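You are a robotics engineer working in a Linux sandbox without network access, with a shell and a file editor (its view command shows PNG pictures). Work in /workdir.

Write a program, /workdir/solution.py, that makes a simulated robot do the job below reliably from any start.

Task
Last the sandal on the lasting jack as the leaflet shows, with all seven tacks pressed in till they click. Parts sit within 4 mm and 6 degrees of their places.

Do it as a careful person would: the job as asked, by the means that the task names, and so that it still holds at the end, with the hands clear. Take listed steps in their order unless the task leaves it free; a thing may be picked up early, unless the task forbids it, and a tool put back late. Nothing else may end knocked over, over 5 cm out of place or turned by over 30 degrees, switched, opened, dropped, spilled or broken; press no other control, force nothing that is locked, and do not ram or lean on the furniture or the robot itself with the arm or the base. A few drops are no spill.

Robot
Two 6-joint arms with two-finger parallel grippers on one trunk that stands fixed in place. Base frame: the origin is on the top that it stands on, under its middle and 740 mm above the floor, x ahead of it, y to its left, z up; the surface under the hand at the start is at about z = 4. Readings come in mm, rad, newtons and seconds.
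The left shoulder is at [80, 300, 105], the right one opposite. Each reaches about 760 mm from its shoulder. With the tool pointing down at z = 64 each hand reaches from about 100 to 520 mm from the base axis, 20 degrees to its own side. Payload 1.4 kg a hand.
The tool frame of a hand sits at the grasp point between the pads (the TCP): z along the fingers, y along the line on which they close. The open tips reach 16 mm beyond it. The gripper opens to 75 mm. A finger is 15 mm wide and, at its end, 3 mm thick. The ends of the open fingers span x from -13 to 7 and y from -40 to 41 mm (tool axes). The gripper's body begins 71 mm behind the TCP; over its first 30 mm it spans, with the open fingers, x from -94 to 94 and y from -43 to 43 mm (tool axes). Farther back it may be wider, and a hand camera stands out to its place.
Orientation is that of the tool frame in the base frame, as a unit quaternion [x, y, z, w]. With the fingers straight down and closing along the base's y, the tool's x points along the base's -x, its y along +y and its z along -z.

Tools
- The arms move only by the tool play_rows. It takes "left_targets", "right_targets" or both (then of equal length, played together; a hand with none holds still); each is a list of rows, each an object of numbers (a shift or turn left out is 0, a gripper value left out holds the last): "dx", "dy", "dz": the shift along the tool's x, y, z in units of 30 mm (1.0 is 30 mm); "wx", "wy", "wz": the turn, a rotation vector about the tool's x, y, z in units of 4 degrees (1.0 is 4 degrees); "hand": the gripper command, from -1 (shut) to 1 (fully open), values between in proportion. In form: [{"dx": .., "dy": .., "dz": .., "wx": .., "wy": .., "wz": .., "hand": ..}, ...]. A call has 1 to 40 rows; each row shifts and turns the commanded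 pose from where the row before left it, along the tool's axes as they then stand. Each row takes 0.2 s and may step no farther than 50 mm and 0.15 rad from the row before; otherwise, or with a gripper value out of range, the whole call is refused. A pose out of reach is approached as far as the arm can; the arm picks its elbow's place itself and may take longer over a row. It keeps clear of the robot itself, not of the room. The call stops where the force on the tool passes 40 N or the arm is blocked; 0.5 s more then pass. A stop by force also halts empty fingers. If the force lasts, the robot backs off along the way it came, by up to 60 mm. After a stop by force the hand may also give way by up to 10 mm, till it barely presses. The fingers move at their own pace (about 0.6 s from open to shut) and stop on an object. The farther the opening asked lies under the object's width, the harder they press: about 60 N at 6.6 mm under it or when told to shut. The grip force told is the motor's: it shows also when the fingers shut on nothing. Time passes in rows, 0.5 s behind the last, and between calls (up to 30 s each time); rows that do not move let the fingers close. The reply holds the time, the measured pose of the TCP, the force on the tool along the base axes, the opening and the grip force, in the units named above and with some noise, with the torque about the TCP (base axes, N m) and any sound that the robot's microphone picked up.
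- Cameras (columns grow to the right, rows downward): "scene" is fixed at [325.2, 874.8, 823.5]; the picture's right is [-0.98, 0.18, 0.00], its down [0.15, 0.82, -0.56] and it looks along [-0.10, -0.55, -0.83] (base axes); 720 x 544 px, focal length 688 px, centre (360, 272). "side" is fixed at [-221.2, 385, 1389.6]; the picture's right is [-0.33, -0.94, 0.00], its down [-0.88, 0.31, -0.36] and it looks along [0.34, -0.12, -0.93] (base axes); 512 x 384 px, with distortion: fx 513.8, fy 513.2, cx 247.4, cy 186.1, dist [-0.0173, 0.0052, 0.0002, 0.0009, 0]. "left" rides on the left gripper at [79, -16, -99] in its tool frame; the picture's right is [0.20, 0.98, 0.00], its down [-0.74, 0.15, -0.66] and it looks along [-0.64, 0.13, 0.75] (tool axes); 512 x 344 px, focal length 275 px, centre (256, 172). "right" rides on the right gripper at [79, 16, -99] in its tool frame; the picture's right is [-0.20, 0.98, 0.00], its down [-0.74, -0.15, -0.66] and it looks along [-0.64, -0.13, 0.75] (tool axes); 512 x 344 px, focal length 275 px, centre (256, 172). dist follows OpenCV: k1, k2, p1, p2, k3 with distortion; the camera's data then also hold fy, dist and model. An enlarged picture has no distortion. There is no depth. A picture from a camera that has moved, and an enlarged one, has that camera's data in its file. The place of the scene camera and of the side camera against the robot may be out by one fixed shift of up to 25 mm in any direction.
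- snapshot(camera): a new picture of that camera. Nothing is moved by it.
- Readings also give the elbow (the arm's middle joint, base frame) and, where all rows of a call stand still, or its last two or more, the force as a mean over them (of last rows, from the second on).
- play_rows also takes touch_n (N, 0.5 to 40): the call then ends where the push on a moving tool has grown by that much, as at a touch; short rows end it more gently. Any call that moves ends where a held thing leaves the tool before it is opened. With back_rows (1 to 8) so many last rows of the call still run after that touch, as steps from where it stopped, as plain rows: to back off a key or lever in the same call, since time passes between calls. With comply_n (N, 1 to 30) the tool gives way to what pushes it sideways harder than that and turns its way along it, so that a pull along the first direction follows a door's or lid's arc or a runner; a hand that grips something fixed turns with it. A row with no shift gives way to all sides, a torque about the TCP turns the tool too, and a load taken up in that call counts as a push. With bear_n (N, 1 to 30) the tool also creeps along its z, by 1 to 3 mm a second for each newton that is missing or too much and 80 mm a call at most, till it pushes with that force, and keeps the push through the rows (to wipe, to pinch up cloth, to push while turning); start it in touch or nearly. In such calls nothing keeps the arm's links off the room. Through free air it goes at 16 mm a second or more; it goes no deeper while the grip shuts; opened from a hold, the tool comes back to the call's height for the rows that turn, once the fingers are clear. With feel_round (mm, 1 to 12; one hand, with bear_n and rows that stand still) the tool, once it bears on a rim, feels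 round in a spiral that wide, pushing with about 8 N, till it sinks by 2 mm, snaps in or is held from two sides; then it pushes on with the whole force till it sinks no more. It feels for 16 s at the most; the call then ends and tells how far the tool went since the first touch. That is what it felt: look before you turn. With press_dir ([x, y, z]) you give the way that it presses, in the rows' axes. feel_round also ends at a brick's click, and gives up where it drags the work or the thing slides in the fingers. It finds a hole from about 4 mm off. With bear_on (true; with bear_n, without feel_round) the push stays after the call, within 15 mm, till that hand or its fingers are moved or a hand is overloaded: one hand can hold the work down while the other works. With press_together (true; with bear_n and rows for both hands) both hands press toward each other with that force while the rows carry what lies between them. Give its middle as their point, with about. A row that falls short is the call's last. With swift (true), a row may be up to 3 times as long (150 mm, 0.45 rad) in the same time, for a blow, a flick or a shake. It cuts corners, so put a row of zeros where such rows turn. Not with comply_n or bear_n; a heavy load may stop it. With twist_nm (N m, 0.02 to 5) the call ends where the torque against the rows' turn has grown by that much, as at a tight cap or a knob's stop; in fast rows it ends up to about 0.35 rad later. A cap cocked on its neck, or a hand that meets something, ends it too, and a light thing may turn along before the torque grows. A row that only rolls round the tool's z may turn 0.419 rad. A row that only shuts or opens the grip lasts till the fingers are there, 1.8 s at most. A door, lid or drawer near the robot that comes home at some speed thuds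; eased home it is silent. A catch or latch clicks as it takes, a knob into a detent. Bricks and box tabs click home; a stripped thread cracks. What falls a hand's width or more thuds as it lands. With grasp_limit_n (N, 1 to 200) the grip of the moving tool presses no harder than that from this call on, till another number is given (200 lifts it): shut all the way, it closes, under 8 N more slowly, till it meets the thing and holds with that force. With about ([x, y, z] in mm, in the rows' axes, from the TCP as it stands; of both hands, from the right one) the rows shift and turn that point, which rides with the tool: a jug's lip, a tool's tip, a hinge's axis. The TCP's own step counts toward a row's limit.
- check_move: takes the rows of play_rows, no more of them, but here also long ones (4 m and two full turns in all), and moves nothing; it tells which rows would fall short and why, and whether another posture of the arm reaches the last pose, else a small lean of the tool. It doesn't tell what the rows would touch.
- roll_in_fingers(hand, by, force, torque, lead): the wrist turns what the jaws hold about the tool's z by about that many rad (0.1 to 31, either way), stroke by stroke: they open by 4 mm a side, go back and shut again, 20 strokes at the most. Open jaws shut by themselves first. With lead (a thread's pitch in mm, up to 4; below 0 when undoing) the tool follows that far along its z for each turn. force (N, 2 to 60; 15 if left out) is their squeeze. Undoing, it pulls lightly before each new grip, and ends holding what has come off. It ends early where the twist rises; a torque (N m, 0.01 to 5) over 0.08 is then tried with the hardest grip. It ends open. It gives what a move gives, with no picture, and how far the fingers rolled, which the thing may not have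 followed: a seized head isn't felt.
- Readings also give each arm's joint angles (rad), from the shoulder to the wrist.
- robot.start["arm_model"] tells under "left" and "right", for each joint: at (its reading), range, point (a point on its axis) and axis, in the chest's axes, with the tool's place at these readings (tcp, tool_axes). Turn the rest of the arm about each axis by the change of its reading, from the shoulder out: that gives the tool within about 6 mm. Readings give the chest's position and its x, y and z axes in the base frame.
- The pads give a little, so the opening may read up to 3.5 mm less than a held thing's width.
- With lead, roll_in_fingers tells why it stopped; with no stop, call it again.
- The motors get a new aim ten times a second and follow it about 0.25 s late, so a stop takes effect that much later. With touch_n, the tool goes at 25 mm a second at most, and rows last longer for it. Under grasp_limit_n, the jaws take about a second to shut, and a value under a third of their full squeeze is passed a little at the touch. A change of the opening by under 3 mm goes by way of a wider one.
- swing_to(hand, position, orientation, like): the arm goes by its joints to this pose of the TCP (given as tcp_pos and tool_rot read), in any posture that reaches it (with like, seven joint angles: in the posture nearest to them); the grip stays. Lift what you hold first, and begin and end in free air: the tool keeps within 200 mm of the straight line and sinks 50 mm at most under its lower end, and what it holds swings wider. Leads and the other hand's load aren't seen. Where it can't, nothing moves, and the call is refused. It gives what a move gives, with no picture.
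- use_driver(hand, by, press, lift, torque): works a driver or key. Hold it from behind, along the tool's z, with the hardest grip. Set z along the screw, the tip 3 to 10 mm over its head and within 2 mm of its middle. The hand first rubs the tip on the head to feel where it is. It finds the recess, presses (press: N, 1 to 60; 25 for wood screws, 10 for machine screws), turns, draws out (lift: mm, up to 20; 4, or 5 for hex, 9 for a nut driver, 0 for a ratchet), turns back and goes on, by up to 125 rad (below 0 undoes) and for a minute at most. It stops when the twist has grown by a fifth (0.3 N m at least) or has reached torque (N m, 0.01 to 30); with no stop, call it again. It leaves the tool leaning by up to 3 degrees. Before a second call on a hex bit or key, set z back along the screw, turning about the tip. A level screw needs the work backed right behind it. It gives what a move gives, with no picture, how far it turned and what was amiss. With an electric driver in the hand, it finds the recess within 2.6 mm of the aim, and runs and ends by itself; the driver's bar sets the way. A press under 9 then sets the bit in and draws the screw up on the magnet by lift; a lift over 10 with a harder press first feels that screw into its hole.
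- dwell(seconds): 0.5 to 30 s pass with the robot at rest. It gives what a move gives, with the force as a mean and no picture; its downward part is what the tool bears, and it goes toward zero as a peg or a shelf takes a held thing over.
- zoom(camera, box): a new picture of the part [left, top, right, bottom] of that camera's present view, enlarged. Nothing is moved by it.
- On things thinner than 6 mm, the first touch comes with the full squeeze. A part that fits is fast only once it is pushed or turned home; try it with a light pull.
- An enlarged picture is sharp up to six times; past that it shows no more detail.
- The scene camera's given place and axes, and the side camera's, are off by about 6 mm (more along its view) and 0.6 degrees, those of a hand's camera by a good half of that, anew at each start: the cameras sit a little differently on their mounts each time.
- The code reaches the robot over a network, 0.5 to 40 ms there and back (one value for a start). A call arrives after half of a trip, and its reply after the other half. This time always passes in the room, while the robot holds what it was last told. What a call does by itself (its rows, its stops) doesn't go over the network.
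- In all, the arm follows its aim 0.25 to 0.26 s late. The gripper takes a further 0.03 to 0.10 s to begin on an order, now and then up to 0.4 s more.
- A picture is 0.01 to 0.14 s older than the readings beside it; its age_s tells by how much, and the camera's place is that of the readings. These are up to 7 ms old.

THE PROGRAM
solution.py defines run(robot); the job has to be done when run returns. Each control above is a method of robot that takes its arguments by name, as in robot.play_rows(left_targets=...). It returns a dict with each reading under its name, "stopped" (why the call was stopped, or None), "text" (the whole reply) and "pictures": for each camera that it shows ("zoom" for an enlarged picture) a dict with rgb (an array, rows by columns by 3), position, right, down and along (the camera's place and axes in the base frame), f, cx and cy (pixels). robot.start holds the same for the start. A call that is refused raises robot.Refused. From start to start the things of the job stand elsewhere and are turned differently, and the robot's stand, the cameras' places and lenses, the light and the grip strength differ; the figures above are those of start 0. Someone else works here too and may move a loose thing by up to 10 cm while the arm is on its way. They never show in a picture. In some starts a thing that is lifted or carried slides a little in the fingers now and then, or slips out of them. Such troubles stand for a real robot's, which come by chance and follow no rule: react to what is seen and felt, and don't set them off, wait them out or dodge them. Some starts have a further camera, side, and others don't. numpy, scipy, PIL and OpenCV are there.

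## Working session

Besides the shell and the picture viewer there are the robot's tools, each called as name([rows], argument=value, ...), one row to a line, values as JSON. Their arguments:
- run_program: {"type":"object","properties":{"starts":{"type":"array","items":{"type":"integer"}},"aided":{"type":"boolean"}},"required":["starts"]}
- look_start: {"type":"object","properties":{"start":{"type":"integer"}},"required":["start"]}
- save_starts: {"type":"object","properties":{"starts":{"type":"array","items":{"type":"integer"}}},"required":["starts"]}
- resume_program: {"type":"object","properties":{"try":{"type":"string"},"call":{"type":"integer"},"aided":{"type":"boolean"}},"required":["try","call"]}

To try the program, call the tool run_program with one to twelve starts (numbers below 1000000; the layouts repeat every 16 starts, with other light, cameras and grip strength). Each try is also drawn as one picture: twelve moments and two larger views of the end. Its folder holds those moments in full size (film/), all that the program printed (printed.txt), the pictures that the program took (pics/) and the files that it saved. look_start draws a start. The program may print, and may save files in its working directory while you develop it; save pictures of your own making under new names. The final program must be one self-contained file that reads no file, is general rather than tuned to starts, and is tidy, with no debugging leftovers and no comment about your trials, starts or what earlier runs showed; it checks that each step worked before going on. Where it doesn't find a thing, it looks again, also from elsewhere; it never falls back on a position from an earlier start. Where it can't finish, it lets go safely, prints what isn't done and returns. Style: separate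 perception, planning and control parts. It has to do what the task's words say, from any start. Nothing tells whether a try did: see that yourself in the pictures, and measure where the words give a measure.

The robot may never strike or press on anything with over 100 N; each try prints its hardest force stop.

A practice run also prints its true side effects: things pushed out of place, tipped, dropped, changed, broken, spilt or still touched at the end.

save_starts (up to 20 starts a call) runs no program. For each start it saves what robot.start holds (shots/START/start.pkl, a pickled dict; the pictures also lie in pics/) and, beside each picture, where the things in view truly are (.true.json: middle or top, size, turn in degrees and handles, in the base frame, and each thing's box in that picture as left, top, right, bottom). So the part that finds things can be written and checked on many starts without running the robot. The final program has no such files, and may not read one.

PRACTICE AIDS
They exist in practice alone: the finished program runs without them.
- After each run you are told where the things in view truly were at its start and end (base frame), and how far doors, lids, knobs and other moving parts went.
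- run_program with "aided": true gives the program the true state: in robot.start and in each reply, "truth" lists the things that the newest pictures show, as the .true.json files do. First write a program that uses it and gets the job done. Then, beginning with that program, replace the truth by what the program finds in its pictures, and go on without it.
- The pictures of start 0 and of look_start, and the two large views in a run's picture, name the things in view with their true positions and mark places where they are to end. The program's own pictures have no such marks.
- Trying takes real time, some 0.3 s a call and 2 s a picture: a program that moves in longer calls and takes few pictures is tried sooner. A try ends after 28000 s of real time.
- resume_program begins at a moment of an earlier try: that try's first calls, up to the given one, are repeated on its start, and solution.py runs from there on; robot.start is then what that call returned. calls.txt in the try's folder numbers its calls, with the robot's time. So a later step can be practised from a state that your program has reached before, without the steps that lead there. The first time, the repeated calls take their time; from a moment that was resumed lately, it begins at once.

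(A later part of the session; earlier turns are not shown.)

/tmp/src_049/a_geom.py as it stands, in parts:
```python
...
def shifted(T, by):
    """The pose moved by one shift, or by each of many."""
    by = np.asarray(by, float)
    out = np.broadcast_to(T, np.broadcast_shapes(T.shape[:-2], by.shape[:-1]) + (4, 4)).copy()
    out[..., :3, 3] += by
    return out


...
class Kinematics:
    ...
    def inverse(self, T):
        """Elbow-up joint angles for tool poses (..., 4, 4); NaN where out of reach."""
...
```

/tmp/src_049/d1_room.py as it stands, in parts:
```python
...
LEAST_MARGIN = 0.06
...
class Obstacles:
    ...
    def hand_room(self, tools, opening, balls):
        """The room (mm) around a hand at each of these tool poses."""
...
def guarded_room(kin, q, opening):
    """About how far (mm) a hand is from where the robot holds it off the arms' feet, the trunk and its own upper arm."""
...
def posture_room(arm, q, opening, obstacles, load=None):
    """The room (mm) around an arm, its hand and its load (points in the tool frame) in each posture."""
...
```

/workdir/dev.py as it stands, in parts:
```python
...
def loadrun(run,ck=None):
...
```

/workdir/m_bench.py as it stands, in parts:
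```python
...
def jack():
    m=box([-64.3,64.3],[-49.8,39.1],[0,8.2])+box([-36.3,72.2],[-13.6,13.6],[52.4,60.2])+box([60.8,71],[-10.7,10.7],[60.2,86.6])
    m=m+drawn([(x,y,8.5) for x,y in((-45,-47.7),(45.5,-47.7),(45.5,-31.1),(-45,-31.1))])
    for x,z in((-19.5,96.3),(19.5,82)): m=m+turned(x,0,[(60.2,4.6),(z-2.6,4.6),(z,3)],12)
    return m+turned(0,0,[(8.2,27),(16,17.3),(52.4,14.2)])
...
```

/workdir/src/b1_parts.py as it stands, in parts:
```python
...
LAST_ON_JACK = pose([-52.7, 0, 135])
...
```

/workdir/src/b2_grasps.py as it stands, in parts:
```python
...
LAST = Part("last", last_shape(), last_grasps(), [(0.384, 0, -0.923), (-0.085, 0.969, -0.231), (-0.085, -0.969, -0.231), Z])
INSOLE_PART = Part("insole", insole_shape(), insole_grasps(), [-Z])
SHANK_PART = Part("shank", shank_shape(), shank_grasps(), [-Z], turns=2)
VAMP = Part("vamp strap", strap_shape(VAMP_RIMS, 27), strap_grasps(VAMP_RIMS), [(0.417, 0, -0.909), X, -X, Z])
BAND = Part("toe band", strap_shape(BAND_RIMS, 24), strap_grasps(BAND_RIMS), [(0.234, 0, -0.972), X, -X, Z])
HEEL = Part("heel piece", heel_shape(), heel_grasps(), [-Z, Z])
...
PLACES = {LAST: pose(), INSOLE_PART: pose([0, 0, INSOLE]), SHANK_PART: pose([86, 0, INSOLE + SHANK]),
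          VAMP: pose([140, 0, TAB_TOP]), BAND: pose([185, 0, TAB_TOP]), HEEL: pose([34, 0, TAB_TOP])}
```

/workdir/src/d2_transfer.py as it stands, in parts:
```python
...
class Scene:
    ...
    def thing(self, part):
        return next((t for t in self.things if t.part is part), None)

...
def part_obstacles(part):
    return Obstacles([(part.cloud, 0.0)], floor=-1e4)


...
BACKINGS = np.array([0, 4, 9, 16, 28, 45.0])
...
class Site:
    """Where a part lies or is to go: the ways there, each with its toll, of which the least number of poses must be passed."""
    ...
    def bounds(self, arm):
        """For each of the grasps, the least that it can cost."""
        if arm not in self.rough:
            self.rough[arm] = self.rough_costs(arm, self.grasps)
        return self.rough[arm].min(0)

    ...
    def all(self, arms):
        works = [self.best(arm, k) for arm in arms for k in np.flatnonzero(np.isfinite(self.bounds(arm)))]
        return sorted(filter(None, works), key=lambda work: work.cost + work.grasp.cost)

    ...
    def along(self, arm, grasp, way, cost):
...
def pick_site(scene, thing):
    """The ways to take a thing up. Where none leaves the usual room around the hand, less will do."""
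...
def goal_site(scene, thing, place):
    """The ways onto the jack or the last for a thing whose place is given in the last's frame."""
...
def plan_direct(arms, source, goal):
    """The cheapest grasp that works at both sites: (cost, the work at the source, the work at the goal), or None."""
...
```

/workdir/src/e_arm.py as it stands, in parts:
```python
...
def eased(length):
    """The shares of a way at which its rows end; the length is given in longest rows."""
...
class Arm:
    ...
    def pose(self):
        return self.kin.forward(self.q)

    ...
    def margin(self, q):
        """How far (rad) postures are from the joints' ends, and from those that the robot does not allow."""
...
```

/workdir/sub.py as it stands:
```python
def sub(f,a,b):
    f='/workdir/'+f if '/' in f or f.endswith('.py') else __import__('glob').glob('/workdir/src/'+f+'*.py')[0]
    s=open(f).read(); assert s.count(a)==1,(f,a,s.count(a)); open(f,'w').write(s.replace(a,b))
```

```bash
cd /workdir && cat > t_a.py <<'E'
from devscene import *
job,V=loadrun('049_start32','0128'); s=job.scene; t=s.thing(LAST)
print(s.jack.round(2), [a.kin.base for a in s.arms], LEAST_MARGIN)
g=goal_site(s,t,pose()); L=s.arms[0]
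b=g.bounds(L); print(np.isfinite(b).sum(), len(b))
rows=[]
for k,gr in enumerate(g.grasps):
    for j,way in enumerate(g.ways):
        q=L.kin.inverse(way@gr.pose); m=L.margin(q)
        rows.append((m.min(),k,j,m,q))
rows.sort(key=lambda r:-r[0])
for r in rows[:14]:
    gr=g.grasps[r[1]]; w=g.along(L,gr,g.ways[r[2]],0)
    print(r[1],r[2],r[3].round(2),gr.pose[:3,3].round(),gr.pose[:3,2].round(2),gr.pose[:3,0].round(2),round(gr.cost,1),r[4][0].round(2), w and w.cost)
E
time python t_a.py; cat src/b2_grasps.py | sed -n 1,154p
```

```text
[[ -0.02   1.     0.   272.14]
 [ -1.    -0.02   0.   326.88]
 [  0.     0.     1.     0.  ]
 [  0.     0.     0.     1.  ]] [array([ 60. , 300. ,  64.1]), array([  60. , -300. ,   64.1])] 0.06
21 138
56 1 [0.14 0.15 0.19 0.23] [48.  0. -9.] [-0.26  0.   -0.97] [ 0.97  0.   -0.26] 0.9 [-0.18 -0.39  1.88  1.43  1.79  1.37] None
54 1 [0.12 0.14 0.18 0.22] [ 48.  -0. -10.] [ 0.  0. -1.] [1. 0. 0.] 0.8 [-0.41 -0.32  1.87  1.44  1.5   1.14] None
24 1 [0.12 0.13 0.18 0.22] [ 62.   0. -10.] [ 0.  0. -1.] [1. 0. 0.] 0.2 [-0.34 -0.34  1.88  1.45  1.51  1.21] None
9 1 [0.12 0.13 0.17 0.21] [ 74.   0. -10.] [ 0.  0. -1.] [1. 0. 0.] 0.0 [-0.28 -0.36  1.89  1.45  1.52  1.27] None
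26 1 [0.12 0.13 0.17 0.21] [62.  0. -9.] [-0.26  0.   -0.97] [ 0.97  0.   -0.26] 0.3 [-0.1  -0.39  1.88  1.45  1.81  1.45] None
38 1 [0.12 0.13 0.17 0.21] [ 86.  -0. -10.] [ 0.  0. -1.] [-1.  0.  0.] 1.0 [ 0.28 -0.37  1.9   1.45  1.61 -1.31] None
39 1 [0.12 0.13 0.17 0.21] [ 86.  -0. -10.] [ 0.  0. -1.] [1. 0. 0.] 0.5 [-0.22 -0.37  1.9   1.45  1.53  1.34] None
8 1 [0.12 0.13 0.17 0.21] [ 74.  -0. -10.] [ 0.  0. -1.] [-1.  0.  0.] 0.2 [ 0.22 -0.38  1.9   1.45  1.6  -1.38] None
23 1 [0.11 0.13 0.17 0.21] [ 62.   0. -10.] [ 0.  0. -1.] [-1.  0.  0.] 0.2 [ 0.15 -0.38  1.91  1.45  1.59 -1.44] None
53 1 [0.11 0.13 0.17 0.21] [ 48.   0. -10.] [ 0.  0. -1.] [-1.  0.  0.] 0.8 [ 0.07 -0.39  1.91  1.45  1.58 -1.52] None
55 1 [0.11 0.13 0.17 0.22] [49. -0. -9.] [-0.26  0.   -0.97] [-0.97  0.    0.26] 0.9 [ 0.3  -0.34  1.94  1.46  1.87 -1.28] None
11 1 [0.1  0.11 0.15 0.19] [74. -0. -9.] [-0.26  0.   -0.97] [ 0.97  0.   -0.26] 0.0 [-0.03 -0.39  1.88  1.47  1.82  1.52] None
25 1 [0.1  0.12 0.16 0.21] [63. -0. -9.] [-0.26  0.   -0.97] [-0.97  0.    0.26] 0.4 [ 0.37 -0.32  1.93  1.47  1.87 -1.21] None
36 1 [0.09 0.1  0.14 0.18] [86.  0. -9.] [ 0.26  0.   -0.97] [-0.97  0.   -0.26] 0.8 [ 0.03 -0.39  1.88  1.48  1.31 -1.56] None


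# ======================================================================
# How each part can be held, how it can lie, and the way to its place
# ======================================================================

Grasp = collections.namedtuple("Grasp", "pose width approach touching cost")
TILTS = (-45, -30, -15, 0, 15, 30, 45)


def grasps_across(centre, closing, approach, width, reach, tilts=TILTS, cost=0.0, touching=False):
    """Grasps about one line of closing: the fingertips pass the centre by the reach, along the approach.

    Touching grasps are those whose fingertips come down on what the part lies on.
    """
    closing = unit(closing)
    approach = unit(approach - closing * np.dot(approach, closing))
    grasps = []
    for tilt, side in itertools.product(tilts, (1, -1)):
        R = frame_zy(centre, rot(closing * tilt * DEG) @ approach, side * closing)[:3, :3]
        middle = R @ [0.5, 0, min(10, FINGERTIP - reach / 2)]
        ahead = ((FINGER_CORNERS[:16] * [1, 0, 1] @ R.T - middle) @ approach).max()
        origin = np.array(centre) - middle + approach * (reach - ahead)
        grasps.append(Grasp(pose(origin, R), width, approach, touching, cost + 0.4 * (tilt / 45) ** 2))
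    return grasps


def last_grasps():
    grasps = []
    for x, cost in ((74, 0), (62, 0.2), (86, 0.4), (48, 0.8)):
        grasps += grasps_across((x, 0, 0), Y, -Z, 51.6, 26, (-60,) + TILTS + (60,), cost)
    for (x, depth, cost), side in itertools.product(((136, 42, 2), (146, 38, 2.5), (160, 33, 3.5)), (-1, 1)):
        grasps += grasps_across((x, 0, -depth / 2), Z, side * Y, depth, 5, cost=cost)
    return grasps


def insole_grasps():
    grasps = grasps_across((86, 0, 0), Y, -Z, 52.2, INSOLE, cost=2.0, touching=True)
    for x, cost in ((86, 0), (74, 0.4), (56, 1.0)):
        grasps += grasps_across((x, 0, 0), Y, -Z, 52.2, 6, cost=cost)
    return grasps


def shank_grasps():
    grasps = [g for x, cost in ((0, 0), (-12, 0.3), (12, 0.3), (-24, 1), (24, 1))
              for g in grasps_across((x, 0, 0), Y, -Z, 16, SHANK, (-40, -25, 0, 25, 40), cost, touching=True)]
    for x, roll in itertools.product((-10, 0, 10), (-22 * DEG, 22 * DEG)):      # for a shank that leans on one edge
        grasps += grasps_across((x, 0, 0), rot(X * roll) @ Y, -Z, 15.4, 4, (-30, 0, 30), 2.5, touching=True)
    return grasps


def tab_grasps(rims, reach, touching=False):
    """Grasps from above, across one tab from rim to rim."""
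    width, middle = rims[1, 0, 0] - rims[0, 0, 0], rims[0, 0, 1] + 8
    return [g for side in (-1, 1) for g in grasps_across((0, side * middle, 0), X, -Z, width, reach, touching=touching)]


def strap_grasps(rims):
    width, grasps = rims[1, 0, 0] - rims[0, 0, 0], tab_grasps(rims, 6)
    for k in range(len(rims[0]) - 1):
        ends = rims[:, k:k + 2].mean(1)
        inward = unit(np.cross(rims[:, k + 1].mean(0) - rims[:, k].mean(0), ends[1] - ends[0]))
        inward *= np.sign(np.dot(inward, rims.mean((0, 1)) - ends[0]))
        tab = k in (0, len(rims[0]) - 2)
        if tab or k in (2, 4, 6, 8, 10):
            for near, far in (ends, ends[::-1]):
                grasps += grasps_across(near + inward * SHEET / 2, inward, far - near, SHEET, 11,
                                        (-55, -30, 0, 30, 55), 0.0 if tab or k == 6 else 0.4)
        if k in (2, 6, 10):
            grasps += grasps_across(ends.mean(0), X, inward, width, 8, (-30, 0, 30), 0.5)
    return grasps


def heel_grasps():
    sides = (((0, 0, 0), -Z, 15, 0), ((-9, 0, 0), -Z, 15, 0.2), ((-2, 0, -28.7), Z, 15, 0), ((0, 0, -12), X, 10, 0.5))
    grasps = [g for centre, approach, reach, cost in sides for g in grasps_across(centre, Y, approach, 58, reach, cost=cost)]
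    for centre, closing in (((4, 18.4, 0), Y), ((4, -18.4, 0), Y), ((-28.3, 0, 0), X)):
        grasps += grasps_across(centre, closing, -Z, 21, 9, (-30, 0, 30), 1.5)
    return grasps


def tack_grasps():
    """The fingertips stay just above the head's underside. A steep tool presses best, and a low camera sees the pin."""
    from_side = [g._replace(pose=shifted(g.pose, Z * (1.3 - apply(g.pose, FINGER_CORNERS[:8])[:, 2].min())),
                            cost=1.6 * (1 - abs(g.pose[2, 2]) / 0.77) + 0.8 * (g.pose[2, 0] > 0))
                 for g in grasps_across((0, 0, 9), Y, -X, 12, 4.2, (-50, -42, -34, -20, 0, 20, 34, 42, 50))]
    in_a_corner = [g for aside in (-3.5, 0, 3.5) for g in grasps_across((0, aside, -1), Z, -X, 26, 4.2, (-25, 0, 25), 2.5 + abs(aside) / 6)]
    in_a_corner += grasps_across((0, 0, -6), Y, Z, 2.8, 3.5, (-45, 0, 45), 2.5)
    for height, width in ((13, 12), (1, 12), (-9, 2.8)):
        in_a_corner += grasps_across((0, 0, height), Y, -X, width, 4.2, (-25, 0, 25), 2.0 + (width < 12))
    return from_side + grasps_across((0, 0, 0), Y, Z, 12, 9.5, (-45, 0, 45), 0.5) + in_a_corner


def pushing_grasps():
    """The shut fingers just above the middle of a tack's head."""
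    tilts = (-50, -35, -18, 0, 18, 35, 50)
    return [g._replace(pose=shifted(g.pose, -X * lowest_spot(g.pose)[0])) for g in grasps_across((0, 0, TACK_HEAD), Y, -Z, 0, -3, tilts)]


def lowest_spot(tool):
    """The middle of the fingertips' lowest part."""
    corners = apply(tool, FINGER_CORNERS[:12] * [1, 0, 1])
    return corners[corners[:, 2] < corners[:, 2].min() + 1].mean(0)


class Part:
    """A kind of part. Its rests are the poses in which it lies still with its middle over the origin."""

    def __init__(self, name, mesh, grasps, downs, turns=1):
        self.name, self.mesh, self.grasps = name, mesh, grasps
        self.turns = [pose(rotation=rot(Z * 2 * math.pi * k / turns)) for k in range(turns)]
        self.centre = (mesh.points.min(0) + mesh.points.max(0)) / 2
        self.radius = np.linalg.norm(mesh.points - self.centre, axis=1).max()
        self.hull = ConvexHull(mesh.points)
        self.corners = mesh.points[self.hull.vertices]
        self.rests = [self.resting(down) for down in downs]

    def resting(self, down):
        faces = self.hull.equations[:, :3]
        down = faces[np.argmax(faces @ unit(down))]
        T = inv(frame_zy(self.centre, -down, Y if abs(down[1]) < 0.7 else Z))
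        return shifted(T, -Z * apply(T, self.corners)[:, 2].min())

    def middle(self, T):
        return apply(T, self.centre)

    def cloud(self):
        return self.mesh.surface(np.clip(self.radius / 30, 1.6, 3.0))

    def tinted(self):
        """Some points of the surface that have the part's colour."""
        points = self.cloud[self.cloud[:, 2] > 0.5] if self.name == "tack" else self.cloud
        return points[np.random.default_rng(0).permutation(len(points))[:90]]

    def sketch(self):
        """Few points that stand for the part while it is carried."""
        return self.mesh.surface(np.clip(self.radius / 5, 5, 16))


LAST = Part("last", last_shape(), last_grasps(), [(0.384, 0, -0.923), (-0.085, 0.969, -0.231), (-0.085, -0.969, -0.231), Z])
INSOLE_PART = Part("insole", insole_shape(), insole_grasps(), [-Z])
SHANK_PART = Part("shank", shank_shape(), shank_grasps(), [-Z], turns=2)
VAMP = Part("vamp strap", strap_shape(VAMP_RIMS, 27), strap_grasps(VAMP_RIMS), [(0.417, 0, -0.909), X, -X, Z])
BAND = Part("toe band", strap_shape(BAND_RIMS, 24), strap_grasps(BAND_RIMS), [(0.234, 0, -0.972), X, -X, Z])
HEEL = Part("heel piece", heel_shape(), heel_grasps(), [-Z, Z])
TACK = Part("tack", tack_shape(), tack_grasps(), [-X, Z], turns=16)
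JACK_PART = Part("jack", JACK, [], [-Z])
PARTS, SLIDING = [LAST, INSOLE_PART, SHANK_PART, VAMP, BAND, HEEL, TACK], (VAMP, BAND, HEEL)

PLACES = {LAST: pose(), INSOLE_PART: pose([0, 0, INSOLE]), SHANK_PART: pose([86, 0, INSOLE + SHANK]),
          VAMP: pose([140, 0, TAB_TOP]), BAND: pose([185, 0, TAB_TOP]), HEEL: pose([34, 0, TAB_TOP])}
real	0m2.508s
user	0m2.579s
sys	0m0.120s
```

```bash
cd /workdir && cat > t_a.py <<'E'
from devscene import *
job,V=loadrun('049_start32','0128'); s=job.scene; t=s.thing(LAST)
g=goal_site(s,t,pose()); L=s.arms[0]
for k in (9,24,11):
    gr=g.grasps[k]; way=g.ways[1]; tools=way@gr.pose; q=L.kin.inverse(tools)
    print(k, posture_room(L,q,gr.width,g.hard).round(1))
    for d in (-Z, tools[-1][:3,2]):
        tt=shifted(tools[-1],-BACKINGS[:,None]*d); qq=L.kin.inverse(tt); print('  ',L.margin(qq).round(2), posture_room(L,qq,73,g.hard).round(1), guarded_room(L.kin,qq[0],73), part_obstacles(LAST).hand_room(inv(way[-1])@tt,73,L.balls).round(1))
E
time python t_a.py; cat src/d1_room.py
```

```text
9 [20. 20. 20. 20.]
   [0.21 0.2  0.18 0.15 0.1  0.04] [20. 20. 20. 20. 20. 20.] 105.6566695990804 [ 9.9 10.  10.1 10.2 10.3 19. ]
   [0.21 0.2  0.18 0.15 0.1  0.04] [20. 20. 20. 20. 20. 20.] 105.6566695990804 [ 9.9 10.  10.1 10.2 10.3 19. ]
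24 [20.  20.  20.  19.7]
   [0.22 0.2  0.18 0.15 0.11 0.04] [20. 20. 20. 20. 20. 20.] 106.78088320517128 [10.4 10.4 10.5 10.6 10.8 19. ]
   [0.22 0.2  0.18 0.15 0.11 0.04] [20. 20. 20. 20. 20. 20.] 106.78088320517128 [10.4 10.4 10.5 10.6 10.8 19. ]
11 [20. 20. 20. 20.]
   [0.19 0.18 0.16 0.13 0.08 0.02] [20. 20. 20. 20. 20. 20.] 105.84946113382762 [ 9.5  9.7  9.8 10.2 10.6 15.7]
   [0.19 0.18 0.16 0.13 0.08 0.01] [20. 20. 20. 20. 20. 20.] 105.84946113382762 [ 9.5  9.5  9.6  9.7  9.9 14.3]


# ======================================================================
# Planning: the room around the arms, and routes through it
# ======================================================================

AMPLE = 20.0        # more room than this is not told apart
LEAST_MARGIN = 0.06
PARK = np.array([-0.5, 0.1, 1.4, 1.0, 1.57, 0])
CHANCE = np.random.default_rng(0)


def hand_balls(side):
    """Balls (x, y, z, radius) that fill the hand behind its fingers; the camera is on this side of the tool's y."""
    slab = [(x, y, -80, 21) for x in (-76, -44, -12) for y in (-28, 0, 28)]
    camera = [(85, 16 * side, -105, 20), (58, 12 * side, -114, 10), (36, 8 * side, -121, 10), (12, 4 * side, -128, 10)]
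    motor = [(-76, 0, -104, 22), (-44, 0, -122, 38), (-44, 0, -160, 40)]
    return np.array(slab + camera + motor, float)


FINGER_BALLS = np.array([(-5, 0, -4, 24), (-14, 0, -45, 40), (-64, 0, -56, 42)], float)
LINK_SHARES = np.array([        # of the shoulder, the elbow, the forearm's end, the wrist's motor and the wrist
    [0.85, 0.15, 0, 0, 0], [0.7, 0.3, 0, 0, 0], [0.55, 0.45, 0, 0, 0], [0.4, 0.6, 0, 0, 0], [0.2, 0.8, 0, 0, 0],
    [0, 1, 0, 0, 0], [0, 0.8, 0.2, 0, 0], [0, 0.6, 0.4, 0, 0], [0, 0.4, 0.6, 0, 0], [0, 0.2, 0.8, 0, 0],
    [0, 0, 1, 0, 0], [0, 0, 0, 1.25, -0.25]])
LINK_RADII = np.array([42, 42, 42, 44, 50, 56, 60, 54, 46, 42, 44, 42], float)


class Obstacles:
    """Points on the surfaces that a hand must keep clear of, each with the room to leave around it."""

    def __init__(self, clouds, floor=0.0):
        clouds = list(clouds) + [(np.full((1, 3), 1e4), 0)]
        self.points = np.concatenate([points for points, _ in clouds]).astype(np.float32)
        self.slack = np.concatenate([np.full(len(points), slack) for points, slack in clouds] + [[0.0]])
        self.most_slack = max(slack for _, slack in clouds)
        self.tree, self.floor = cKDTree(self.points, balanced_tree=False, compact_nodes=False), floor

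    def eased(self, by):
        """The same obstacles with less room to leave around them."""
        eased = copy.copy(self)
        eased.slack, eased.most_slack, eased.floor = self.slack - by, self.most_slack - by, self.floor - by
        return eased

    def ball_room(self, centres, radii):
        distance, index = self.tree.query(centres, distance_upper_bound=np.max(radii) + AMPLE + self.most_slack, eps=0.03)
        return np.minimum(np.minimum(distance - self.slack[index], centres[..., 2] - self.floor) - radii, AMPLE)

    def finger_room(self, tool, opening):
        points = (self.points - tool[:3, 3].astype(np.float32)) @ tool[:3, :3].astype(np.float32)
        x, off, z = points[:, 0], np.abs(points[:, 1]) - opening / 2, points[:, 2]
        near = np.flatnonzero((np.abs(z + 30) < 68) & (np.abs(off - 14) < 38) & (np.abs(x + 40) < 72))
        if not len(near):
            return AMPLE
        x, off, z = x[near], off[near], z[near]
        rear, front, inner, outer = (np.interp(-z, -FINGER_SECTIONS[:, 0], FINGER_SECTIONS[:, k]) for k in (1, 2, 3, 4))
        beyond = np.maximum.reduce([z - FINGERTIP, -76 - z, 0.76 * (rear - x), x - front, inner - off, off - outer])
        return min((beyond - self.slack[near] - 0.015 * np.maximum(FINGERTIP - z, 0)).min(), AMPLE)

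    def hand_room(self, tools, opening, balls):
        """The room (mm) around a hand at each of these tool poses."""
        room = np.minimum(self.ball_room(carried(tools, balls[:, :3]), balls[:, 3] + 3).min(1),
                          tip_height(tools, opening) - self.floor)
        near = self.ball_room(carried(tools, FINGER_BALLS[:, :3]), FINGER_BALLS[:, 3] + opening / 2).min(1) < 14
        for n in np.flatnonzero(near):
            room[n] = min(room[n], self.finger_room(tools[n], opening))
        return room


def tip_height(tools, opening):
    """How high the fingers' lowest point is; what lies far behind the tips counts as a little lower."""
    up = tools[..., 2, :]
    heights = up[..., [0, 2]] @ FINGER_CORNERS[:, [0, 2]].T - 0.015 * (FINGERTIP - FINGER_CORNERS[:, 2])
    return (heights - np.abs(up[..., 1:2]) * (FINGER_CORNERS[:, 1] + np.asarray(opening)[..., None] / 2)).min(-1) + up[..., 3]


GUARDED_BALLS = np.array([(0, -2, 10, 11), (0, 2, 10, 11), (-60, 0, -45, 35), (0, 0, -85, 47), (80, 0, -85, 16),
                          (-80, -40, -80, 16), (-80, 40, -80, 16), (-44, 0, -130, 32)], float)


def guarded_room(kin, q, opening):
    """About how far (mm) a hand is from where the robot holds it off the arms' feet, the trunk and its own upper arm."""
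    def off_rod(a, b):
        share = np.clip(((balls - a) * (b - a)).sum(-1) / ((b - a) ** 2).sum(-1), 0, 1)
        return np.linalg.norm(balls - a - share[..., None] * (b - a), axis=-1)

    joints, _, tools = kin.joint_lines(q)
    balls = GUARDED_BALLS[:, :3].copy()
    balls[:2, 1] += [-opening / 2, opening / 2]
    balls = carried(tools, balls)
    rooms = [off_rod(joints[..., 1:2, :], joints[..., 2:3, :]) - 27, off_rod(0 * Z, 40 * Z) - 45]
    for foot in (kin.base * [1, 1, 0], kin.base * [1, -1, 0]):
        rooms += [off_rod(foot, foot + 105 * Z) - 57, off_rod(foot - 68 * Y, foot + 68 * Y) - 59]
    return (np.min(rooms, 0) - GUARDED_BALLS[:, 3]).min(-1)


def link_balls(arm, q):
    joints, _, tools = arm.kin.joint_lines(q)
    wrist = carried(tools, arm.kin.wrist_in_tool[None])
    return LINK_SHARES @ np.concatenate([joints[..., 1:5, :], wrist], -2), tools, wrist[..., 0, :]


def posture_room(arm, q, opening, obstacles, load=None):
    """The room (mm) around an arm, its hand and its load (points in the tool frame) in each posture."""
    links, tools, wrist = link_balls(arm, q)
    outer = np.r_[arm.balls[:13], FINGER_BALLS + [0, 0, 0, opening / 4]]
    rooms = [obstacles.hand_room(tools, opening, arm.balls),
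             obstacles.ball_room(links[:, 3:], LINK_RADII[3:] + 6).min(1),
             np.linalg.norm((wrist - arm.kin.base)[:, :2], axis=1) - 60]
    if load is not None:
        rooms.append(obstacles.ball_room(carried(tools, load), 2.0).min(1))
        outer = np.r_[outer, np.c_[load[::6], np.full(len(load[::6]), 12)]]
    apart = np.linalg.norm(carried(tools, outer[:, :3])[:, :, None] - links[:, None, :11], axis=3)
    rooms.append((apart - outer[:, 3:] - LINK_RADII[:11]).min((1, 2)) + 6)
    return np.min(rooms, 0)


@functools.lru_cache(16)
def finger_cloud(opening):
    return fingers(opening).surface(4)


def ball_cloud(centres, radii):
    index = np.arange(70) + 0.5
    height, angle = 1 - index / 35, index * 2.39996
    sphere = np.c_[np.sqrt(1 - height ** 2)[:, None] * np.c_[np.cos(angle), np.sin(angle)], height]
    return (centres[:, None] + radii[:, None, None] * sphere).reshape(-1, 3)


def hand_clouds(arm, tool, opening):
    return [(apply(tool, finger_cloud(2 * round(opening / 2))), 4.5),
            (ball_cloud(apply(tool, arm.balls[:, :3]), arm.balls[:, 3]), 7.0)]


def arm_clouds(arm, q, opening):
    links, tool, _ = link_balls(arm, q)
    return hand_clouds(arm, tool, opening) + [(ball_cloud(links, LINK_RADII), 12.0)]


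@functools.lru_cache(1)
def furniture_clouds():
    return [(JACK.surface(3.5), 1.5), (STAND.surface(5), 2.5), (joined([box(*rack) for rack in RACKS]).surface(6), 3.5),
            (LEAFLET.surface(18), 9.0), (NEXT_KIT.surface(9), 5.0),
            (joined([box(*block) for block in NEIGHBOURS]).surface(28), 14.0)]


def robot_shape(arms):
    """The arms' feet and the trunk."""
    feet = [box([x - 38, x + 38], [y - 102, y + 102], [0, 4]) + turned(x, y, [(0, 42), (130, 42)])
            for x, y, _ in (arm.kin.base for arm in arms)]
    return joined(feet + [turned(0, 0, [(0, 54), (90, 54), (120, 26)] + [(z, 26) for z in range(200, 760, 110)])])


def joint_span(a, b):
    """About how far (mm) the hand travels between two postures."""
    return np.linalg.norm((a - b) * [450, 420, 380, 240, 220, 130], axis=-1)


def plan_route(arm, goal, opening, obstacles, load=None):
    """Postures that lead to the goal in straight joint moves, or None."""
    start = arm.q

    def room(q):
        return posture_room(arm, q, opening, obstacles, load)

    ends = room(np.array([start, goal]))

    def clear(q):
        need = np.minimum(ends[0] + 0.08 * joint_span(q, start), ends[1] + 0.08 * joint_span(q, goal))
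        return room(q) >= np.minimum(need, 13) - 1.5

    @functools.lru_cache(None)
    def passable(i, j):
        q = np.linspace(nodes[i], nodes[j], int(joint_span(nodes[i], nodes[j]) / 13) + 3)[1:-1]
        return all(clear(part).all() for part in (q[::4], np.delete(q, slice(None, None, 4), 0)) if len(part))

    nodes = np.array([start, goal])
    if passable(0, 1):
        return [goal]
    tools = arm.kin.forward(nodes)
    backed = [shifted(T, way * by) for T in tools for way in (Z, -T[:3, 2]) for by in (25, 60, 120, 200)]
    fresh = np.r_[arm.kin.inverse(np.array(backed)), [[q[0], -0.05, 1.3, 0.95, 1.57, q[5]] for q in nodes]]
    for count, spread in ((30, 0.25), (60, 0.5), (120, 0.8)):
        between = start + CHANCE.uniform(0, 1, (count, 1)) * (goal - start) + CHANCE.normal(0, spread, (count, 6))
        fresh = np.r_[fresh, between + [0, -0.2, -0.1, 0, 0, 0]]
        fresh = fresh[arm.margin(fresh) > LEAST_MARGIN]
        nodes, fresh = np.r_[nodes, fresh[clear(fresh)] if len(fresh) else fresh], fresh[:0]
        costs = joint_span(nodes[:, None], nodes) + 80
        for _ in range(2 * count):
            before = dijkstra(costs, indices=0, return_predecessors=True)[1]
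            if before[1] < 0:
                break
            path = [1]
            while path[0] != 0:
                path.insert(0, before[path[0]])
            blocked = next((edge for edge in zip(path, path[1:]) if not passable(*sorted(edge))), None)
            if blocked is None:
                return list(nodes[path[1:]])
            costs[blocked], costs[blocked[::-1]] = 0, 0
    return None
real	0m2.537s
user	0m2.570s
sys	0m0.129s
```

```bash
cd /workdir && python - <<'E'
from sub import sub
sub('d2_', '''    """Where a part lies or is to go: the ways there, each with its toll, of which the least number of poses must be passed."""

    def __init__(self, part, ways, hard, soft=None, least=None, spares=(24, 12), grasps=None, by_sight=False, tolls=0):
        self.part, self.ways, self.hard, self.soft, self.spares, self.by_sight = part, ways, hard, soft, spares, by_sight
        self.tolls = np.reshape(tolls, (-1, 1))
''', '''    """Where a part lies or is to go: the ways there, each with its toll, of which the least number of poses must be passed.

    A hand that only leaves the site empty need not be able to back off all the way.
    """

    def __init__(self, part, ways, hard, soft=None, least=None, spares=(24, 12), grasps=None, by_sight=False, tolls=0, only_left=False):
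        self.part, self.ways, self.hard, self.soft, self.spares, self.by_sight = part, ways, hard, soft, spares, by_sight
        self.tolls, self.only_left = np.reshape(tolls, (-1, 1)), only_left
''')
sub('d2_', '''        return Site(self.part, self.ways, self.hard.eased(by), self.soft, self.least, self.spares, self.grasps, tolls=self.tolls)
''', '''        site = copy.copy(self)
        site.hard, site.by_sight, site.known, site.rough = self.hard.eased(by), False, {}, {}
        return site
''')
sub('d2_', '''            if arm.margin(q).min() < LEAST_MARGIN:
                continue
            own =''', '''            margins = arm.margin(q)
            if margins[:-1].min() < LEAST_MARGIN or margins[-1] < LEAST_MARGIN - 0.1 * self.only_left:
                continue
            own =''')
sub('d2_', 'least, spares, tolls=tolls)', 'least, spares, tolls=tolls, only_left=True)')
E
cat > t_a.py <<'E'
from devscene import *
job,V=loadrun('049_start32','0128'); s=job.scene; t=s.thing(LAST)
g=goal_site(s,t,pose()); d=plan_direct(s.arms,pick_site(s,t),g); print(d and (d[0],d[1].arm.name,d[2].way[:,:3,2],d[1].arm.margin(d[1].arm.kin.inverse(d[2].way@d[2].grasp.pose))))
for part in (INSOLE_PART,SHANK_PART,VAMP,BAND,HEEL):
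    s.thing(LAST).pose=s.jack@LAST_ON_JACK; s.thing(LAST).placed=True
    t=s.thing(part); g=goal_site(s,t,PLACES[part]); d=plan_direct(s.arms,pick_site(s,t),g); print(part.name,d and (round(d[0],2),d[1].arm.name,d[1].arm.margin(d[1].arm.kin.inverse(d[2].way@d[2].grasp.pose)).round(2)), len(g.all(s.arms)))
E
time python t_a.py; cat src/e_arm.py
```

```text
(np.float64(2.1207011081758784), 'left', array([[-0.17,  0.  ,  0.98],
       [-0.1 ,  0.  ,  0.99],
       [-0.03,  0.  ,  1.  ],
       [ 0.  ,  0.  ,  1.  ]]), array([0.1 , 0.11, 0.15, 0.19]))
insole None 0
shank None 0
vamp strap None 17
toe band None 9
heel piece None 5


# ======================================================================
# Control: one arm with its gripper and its camera
# ======================================================================

class Trouble(Exception):
    """A step did not go as planned."""


class Stopped(Trouble):
    """The robot ended a move before its last row."""


class Barred(Stopped):
    """The robot kept the arm from a pose."""


def eased(length):
    """The shares of a way at which its rows end; the length is given in longest rows."""
    for count in itertools.count(1):
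        k = np.arange(count)
        pace = np.minimum(np.minimum((k + 1) / 2.2, ((count - k) / 3.6) ** 1.6), 1)
        if pace.sum() >= length:
            return np.cumsum(pace) / pace.sum()


class Arm:
    """Poses and joint angles are the true ones, by the calibration, unless they are called readings."""

    STIFFNESS = np.array([80, 80, 80, 10, 10, 10.0])        # N m / rad
    FRICTION = np.array([2.6, 5.5, 5.5, 4.5, 2.8, 2.7]) / 1000      # rad by which a moving joint trails
    STICTION = np.array([6, 10, 12, 10, 10, 8]) / 1000              # and by which a resting one may stick
    MOST_LEAD = 0.19        # rad; an arm that trails by more counts as blocked
    BENDING = 0.05          # what the links give, as a share of what the motors give

    def __init__(self, robot, name):
        self.robot, self.name = robot, name
        self.kin = Kinematics(robot.start["arm_model"][name], np.round(np.array(robot.start["chest position"]) / 5) * 5)
        self.heading, self.bias, self.stand, self.held, self.in_hand = np.zeros(6), np.zeros(6), 0, None, None
        self.grasp = self.partner = None
        self.lens, self.mounts, self.barred, self.trail = robot.start["pictures"][name], [], [], []
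        self.snapped = self.thudded = False     # what has been heard while this arm moved
        self.doubt = 0.0        # how little the commanded pose is known since a move was cut short (0 to 1)
        self.read(robot.start)
        self.command, self.parked = self.kin.forward(self.q_read), False
        self.calibration = Calibration(self.kin, inv(self.reading) @ told_pose(self.lens))
        self.balls = hand_balls(np.sign(self.calibration.told_mount[1, 3]))

    def read(self, reply):
        self.reading = pose(reply[self.name + "_tcp_pos"], Rotation.from_quat(reply[self.name + "_tool_rot"]).as_matrix())
        self.q_read = self.kin.inverse(self.kin.level @ self.reading)
        self.opening, self.force = reply[self.name + "_opening"], np.array(reply[self.name + "_ft_force"])

    @property
    def q(self):
        return self.q_read + self.calibration.error(self.q_read, self.heading)

    @property
    def pose(self):
        return self.kin.forward(self.q)

    @property
    def camera(self):
        return self.pose @ self.calibration.mount()

    def learn_camera(self, views):
        """Takes the camera's told mount and its colour cast from all its pictures so far."""
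        mounts = np.array(self.mounts)
        self.calibration.told_mount = pose(mounts[:, :3, 3].mean(0), Rotation.from_matrix(mounts[:, :3, :3]).mean().as_matrix())
        self.calibration.bench_hue = bench_hue(views)
        for view in views:
            view.update()

    def level(self, change):
        self.kin.level, self.command = change @ self.kin.level, change @ self.command

    def margin(self, q):
        """How far (rad) postures are from the joints' ends, and from those that the robot does not allow."""
        margin = np.array(self.kin.margin(q - self.calibration.values[:6]))
        folded = (margin > 0) & ((q[..., 2] > 2.0) | (np.abs(q[..., 0]) > 1.5))
        if folded.any():
            room = guarded_room(self.kin, q[folded], 20) - 60 * np.maximum(q[folded][:, 2] - 2.45, 0)
            margin[folded] = np.minimum(margin[folded], LEAST_MARGIN + (room + 22) / 190)
        for barred in self.barred:
            margin = np.minimum(margin, joint_span(q, barred) / 200 - 0.1)
        return margin

    def hold(self, thing, in_hand=None):
        self.held, self.in_hand = thing, in_hand
        if thing:
            thing.pose = self.pose @ in_hand

    def give(self, q, force, point):
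        """By how much the joints' commands must lead for a force (N) on the world at a point of the tool."""
        points, axes, tool = self.kin.joint_lines(q)
        return np.cross(axes, apply(tool, point) - points) @ force / 1000 / self.STIFFNESS

    def carrying(self, q):
        if not self.held or self.held.part is not LAST:
            return 0
        return self.give(q, LAST_WEIGHT * Z, apply(self.in_hand, LAST_BALANCE))

    def resting(self):
        """The commanded pose under which the arm stays where it is and presses on nothing."""
        return self.kin.forward(self.q_read + self.bias + self.carrying(self.q))

    def rows(self, commands):
        steps = [inv(a) @ b for a, b in zip([self.command, *commands], commands)]
        values = [np.r_[step[:3, 3] / 30, rotvec(step) / (4 * DEG)].tolist() for step in steps]
        return [dict(zip(("dx", "dy", "dz", "wx", "wy", "wz"), row)) for row in values]

    def play(self, commands, opening=None, **options):
        """Plays commanded poses as rows; a step that is too long for a row takes several."""
        steps = [(a, b, int(np.divide(gap(a, b), (49, 0.145)).max()) + 1) for a, b in zip([self.command, *commands], commands)]
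        poses = [self.command] + [blend(a, b, (k + 1) / count) for a, b, count in steps for k in range(count)]
        rows, self.command = self.rows(poses[1:]), commands[-1]
        if opening is not None:
            rows[0]["hand"] = float(np.clip(2 * opening / OPEN - 1, -1, 1))
        self.stand, self.parked = self.stand + 1, False
        for first in range(0, len(rows), 40):
            reply = self.robot.play_rows(**{self.name + "_targets": rows[first:first + 40]}, **options)
            self.read(reply)
            self.partner.read(reply)
            heard = " ".join(line for line in reply["text"].splitlines() if "heard" in line)
            self.snapped |= "snap" in heard or "click" in heard
            self.thudded |= "thud" in heard
            if reply["stopped"]:
                self.command, self.doubt = self.resting(), 1.0
                raise Stopped(f"the {self.name} arm was stopped: {reply['stopped']}")
            if short := re.search(r"out of reach.*?row (\d+).*?short by ([\d.]+) mm and ([\d.]+) rad", reply["text"]):
                before, aim = poses[first + int(short[1]) - 1:][:2]
                share = np.divide([float(short[2]), float(short[3])], np.add(gap(before, aim), (0.5, 0.01))).max()
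                self.command, self.doubt = blend(aim, before, min(share, 1)), 0.7
                raise Barred(f"the {self.name} arm has fallen short")

    def follow(self, path, opening=None, press=None, free=True):
        """Goes through postures, one a row. Each joint's command leads by what its friction and its load take.

        press adds a lead for each row. Only a free arm learns from where it comes to rest.
        """
        q, start, heading, commands = self.q, self.q_read, self.heading, []
        lead = self.kin.inverse(self.command) - self.q_read - self.carrying(q) - self.bias
        lead = np.clip(lead, -self.STICTION, self.STICTION)
        for k, target in enumerate(path):
            way = np.sign(target - q) * (np.abs(target - q) > 0.0005)
            lead = np.where(way == 0, lead, way * np.maximum(way * lead, self.FRICTION))
            q, heading = np.where(way == 0, q, target), np.where(way == 0, heading, way)
            reading = q - self.calibration.error(q, heading)
            commands.append(reading + lead + self.bias + self.carrying(q) + (0 if press is None else press[k]))
        servo = dict(arm=self.name, before=self.q_read, old=self.kin.inverse(self.command), commands=np.array(commands), target=path[-1] - self.calibration.error(path[-1], heading), bias=self.bias, carrying=self.carrying(q), free=free, press=press)  #D
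        if press is None:
            self.check(np.array(commands))
        before = start if len(path) < 3 else reading - 0.01 * heading
        self.heading = self.heading if len(path) < 3 else heading
        try:
            self.play(self.kin.forward(np.array(commands)), opening)
        except Barred:
            self.barred += [path[-1]] * (press is None)
            raise
        finally:
            self.heading = np.clip(self.heading + (self.q_read - before) / self.calibration.PLAY[0], -1, 1)
            if self.held:
                self.held.pose = self.pose @ self.in_hand
        keep_servo(dict(servo, after=self.q_read))  #D
        if free:
            self.learn(commands[-1], self.q_read - start, heading)

    def learn(self, command, moved, heading):
        """Learns from where a free move has ended how the joints sag, and what the commanded pose truly is."""
        lead, far = command - self.q_read - self.carrying(self.q), np.abs(moved).max() > 0.1
        error = self.doubt * (lead - heading * self.FRICTION - self.bias)
        error += lead - error - np.clip(lead - error, -0.04, 0.04)
        self.command, lead = self.kin.forward(command - error), lead - error
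        self.doubt = min(self.doubt / (1 + self.doubt * far), 0.6) * (self.doubt > 0.1)
        self.bias = self.bias + (0.6 if far else 0.3) * (moved * heading > 0.002) * (lead - heading * self.FRICTION - self.bias)
        self.bias = np.clip(self.bias, lead - self.STICTION, lead + self.STICTION)

    def check(self, postures):
        """Asks the robot about a way that leads close to its own body, and bars the postures that it refuses."""
        rooms = guarded_room(self.kin, postures, self.opening)
        if rooms.min() < 40:
            some = postures[::-1][::len(postures) // 40 + 1][::-1]
            if "fall short" in self.robot.check_move(**{self.name + "_targets": self.rows(self.kin.forward(some))})["text"]:
                self.barred.append(postures[rooms.argmin()] + self.q - self.q_read)
                raise Trouble(f"the {self.name} arm may not go so near the robot")

    def may_reach(self, tool, opening):
        """Asks the robot about a tool pose close to its own body, and bars the posture if it is refused."""
        q = self.kin.inverse(tool)
        if guarded_room(self.kin, q, opening) > 30:
            return True
        if abs(opening - self.opening) > 3:
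            self.grip(opening)
        rows = self.rows([self.kin.forward(q - self.calibration.error(q) + self.bias)])
        allowed = "no clear posture" not in self.robot.check_move(**{self.name + "_targets": rows})["text"]
        self.barred += [q] * (not allowed)
        say("  may reach", self.name, tool[:3, 3].round(), allowed)  #D
        return allowed

    def paced(self, postures, step):
        """Rows along a fine chain of postures that start and end gently."""
        if np.isnan(postures).any() or self.margin(postures[1:]).min() < min(self.margin(postures[0]), 0) - 0.01:
            raise Trouble(f"the {self.name} arm cannot reach that far")
        tools = self.kin.forward(postures)
        gaps = np.array([gap(a, b) for a, b in zip(tools, tools[1:])])
        strain = np.abs([self.carrying(q) for q in postures[::-6]]).max(0)
        turns = np.abs(np.diff(postures, axis=0)) / np.maximum(0.8 * (self.MOST_LEAD - 1.25 * strain) - 0.015, 0.015)
        run = np.r_[0, np.cumsum(np.c_[gaps / [step, min(0.125, step / 180)], turns].max(1) + 1e-9)]
        marks = eased(run[-1]) * run[-1]
        return np.column_stack([np.interp(marks, run, joint) for joint in postures.T])

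    def travel(self, route, opening=None):
        step, self.trail = 26 if self.held and self.held.part is LAST else 43, []
        self.follow(np.concatenate([self.paced(np.linspace(a, b, 30), step) for a, b in zip([self.q] + route, route)]), opening)

    def line(self, poses, step):
        poses = [self.pose] + list(poses)
        self.trail += poses[:-1]
        fine = [blend(a, b, share) for a, b in zip(poses, poses[1:]) for share in np.arange(6) / 6] + poses[-1:]
        return self.paced(self.kin.inverse(np.array(fine)), step)

    def move(self, poses, step=14, opening=None, free=True):
        """Moves the tool in straight lines through poses."""
        self.follow(self.line(poses, step), opening, free=free)

    def back_out(self, step=8):
        """Goes back, without the loops, along the straight moves made since the tool was last in free air."""
        poses, k = [self.pose], len(self.trail)
        while k > 0:
            k = next((n for n in range(k) if gap(self.trail[n], poses[-1])[0] < 9), k - 1)
            poses.append(self.trail[k])
        if len(poses) > 1:
            self.move(poses[1:], step, free=False)
        self.trail = []

    def settle(self, T, point=(0, 0, 8), within=0.5, along=Z, tries=8, free=True):
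        """Nudges the arm till a point of the tool is where the pose T puts it; along one direction it may be farther off.

        The joints stick and slip, so each nudge uses only the few that promise the least scatter.
        """
        weights = np.eye(3) - 0.7 * np.outer(along, along)
        for attempt in range(tries):
            q, now = self.q, self.pose
            miss = np.r_[weights @ (apply(T, point) - apply(now, point)), 25 * rotvec(T @ inv(now))]
            say("    settle", miss.round(1))  #D
            if np.linalg.norm(miss) > 4 or np.linalg.norm(miss[3:]) > 0.8:
                self.move([T], 8, free=free)
                if attempt and np.linalg.norm(miss[:3]) > 4 and gap(now, self.pose)[0] < 0.6:
                    raise Trouble(f"the {self.name} hand is held up")
            elif np.linalg.norm(miss[:3]) < within * (1 + attempt / 10):
                break
            else:
                points, axes, _ = self.kin.joint_lines(q)
                levers, best = np.c_[np.cross(axes, apply(now, point) - points) @ weights, 25 * axes], (np.inf, 0)
                for joints in (list(c) for n in (1, 2, 3) for c in itertools.combinations(range(6), n)):
                    turns = np.zeros(6)
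                    turns[joints] = np.linalg.lstsq(levers[joints].T, miss, rcond=None)[0]
                    cost = ((turns @ levers - miss) ** 2).sum() + ((0.0016 * levers[joints]) ** 2).sum() + 200 * turns @ turns
                    best = (cost, turns) if cost < best[0] else best
                self.follow([q + best[1]], free=free)

    def grip(self, opening, force=200):
        self.play([self.command], opening, grasp_limit_n=force)

    def touch_down(self, direction, expected, most=8.0):
        """Creeps along a direction till the tool is held up, about the expected distance on. Returns how far it went."""
        start, ahead = self.pose, expected + 1.5
        while True:
            self.move([shifted(start, ahead * direction)], 4, free=False)
            gone = np.dot(self.pose[:3, 3] - start[:3, 3], direction)
            say("  touch", round(ahead, 1), round(gone, 1), self.force)  #D
            if ahead - gone > 1.4 or ahead > expected + most:
                return gone
            ahead += 2.0

    def press(self, poses, point, force, step=4):
        """Moves through poses while a point of the tool pushes with a force (N), or with what a soft posture bears.

        Returns by how much the links then bend, so that the tool is not as far along as it reads.
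        """
        path = self.line(poses, step)
        path, lead = np.r_[path, path[-1:]], self.give(path[-1], force, point)
        shares = np.minimum(0.5 + np.arange(len(path)) / 4, 1) * min(self.MOST_LEAD / np.abs(lead).max(), 1)
        with contextlib.suppress(Stopped):
            self.follow(path, press=np.outer(shares, lead), free=False)
        return self.BENDING * np.dot(apply(self.command, point) - apply(self.reading, point), unit(force))

    def relax(self):
        self.play([self.resting()])

    def look(self, points=None, border=6.0):
        """A picture, enlarged so that it just holds these points with a border (mm) around them."""
        width, height = self.lens["rgb"].shape[1::-1]
        span = width
        if points is not None:
            seen = apply(inv(self.camera), points)
            depth = np.maximum(seen[:, 2:], 30)
            pixels = self.lens["f"] * seen[:, :2] / depth + [self.lens["cx"], self.lens["cy"]]
            margin = self.lens["f"] * border / depth
            low, high = np.maximum((pixels - margin).min(0), 0), np.minimum((pixels + margin).max(0), [width, height])
            span = max(((high - low) * [1, width / height]).max(), width / 6)
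        if span > 0.85 * width:
            picture = self.robot.snapshot(camera=self.name)["pictures"][self.name]
        else:
            size = np.array([span, span * height / width])
            corner = np.clip((low + high - size) / 2, 0, [width, height] - size)
            picture = self.robot.zoom(camera=self.name, box=[float(v) for v in np.r_[corner, corner + size]])["pictures"]["zoom"]
        self.mounts.append(inv(self.reading) @ told_pose(picture))
        view = View(picture, self.calibration, self.heading, self.hand, self.beside)
        keep_view(self, view)  #D
        return view

    @property
    def hand(self):
        return Hand(self.name, (self.name, self.stand), self.pose, self.opening, self.held and (self.held.part.mesh, self.in_hand))

    @property
    def beside(self):
        return None if self.partner.parked else self.partner.hand

    def viewpoint(self, q):
        return Viewpoint(self.lens, self.calibration.mount(), self.hand._replace(tool=self.kin.forward(q)), self.beside)
real	0m7.405s
user	0m7.472s
sys	0m0.123s
```

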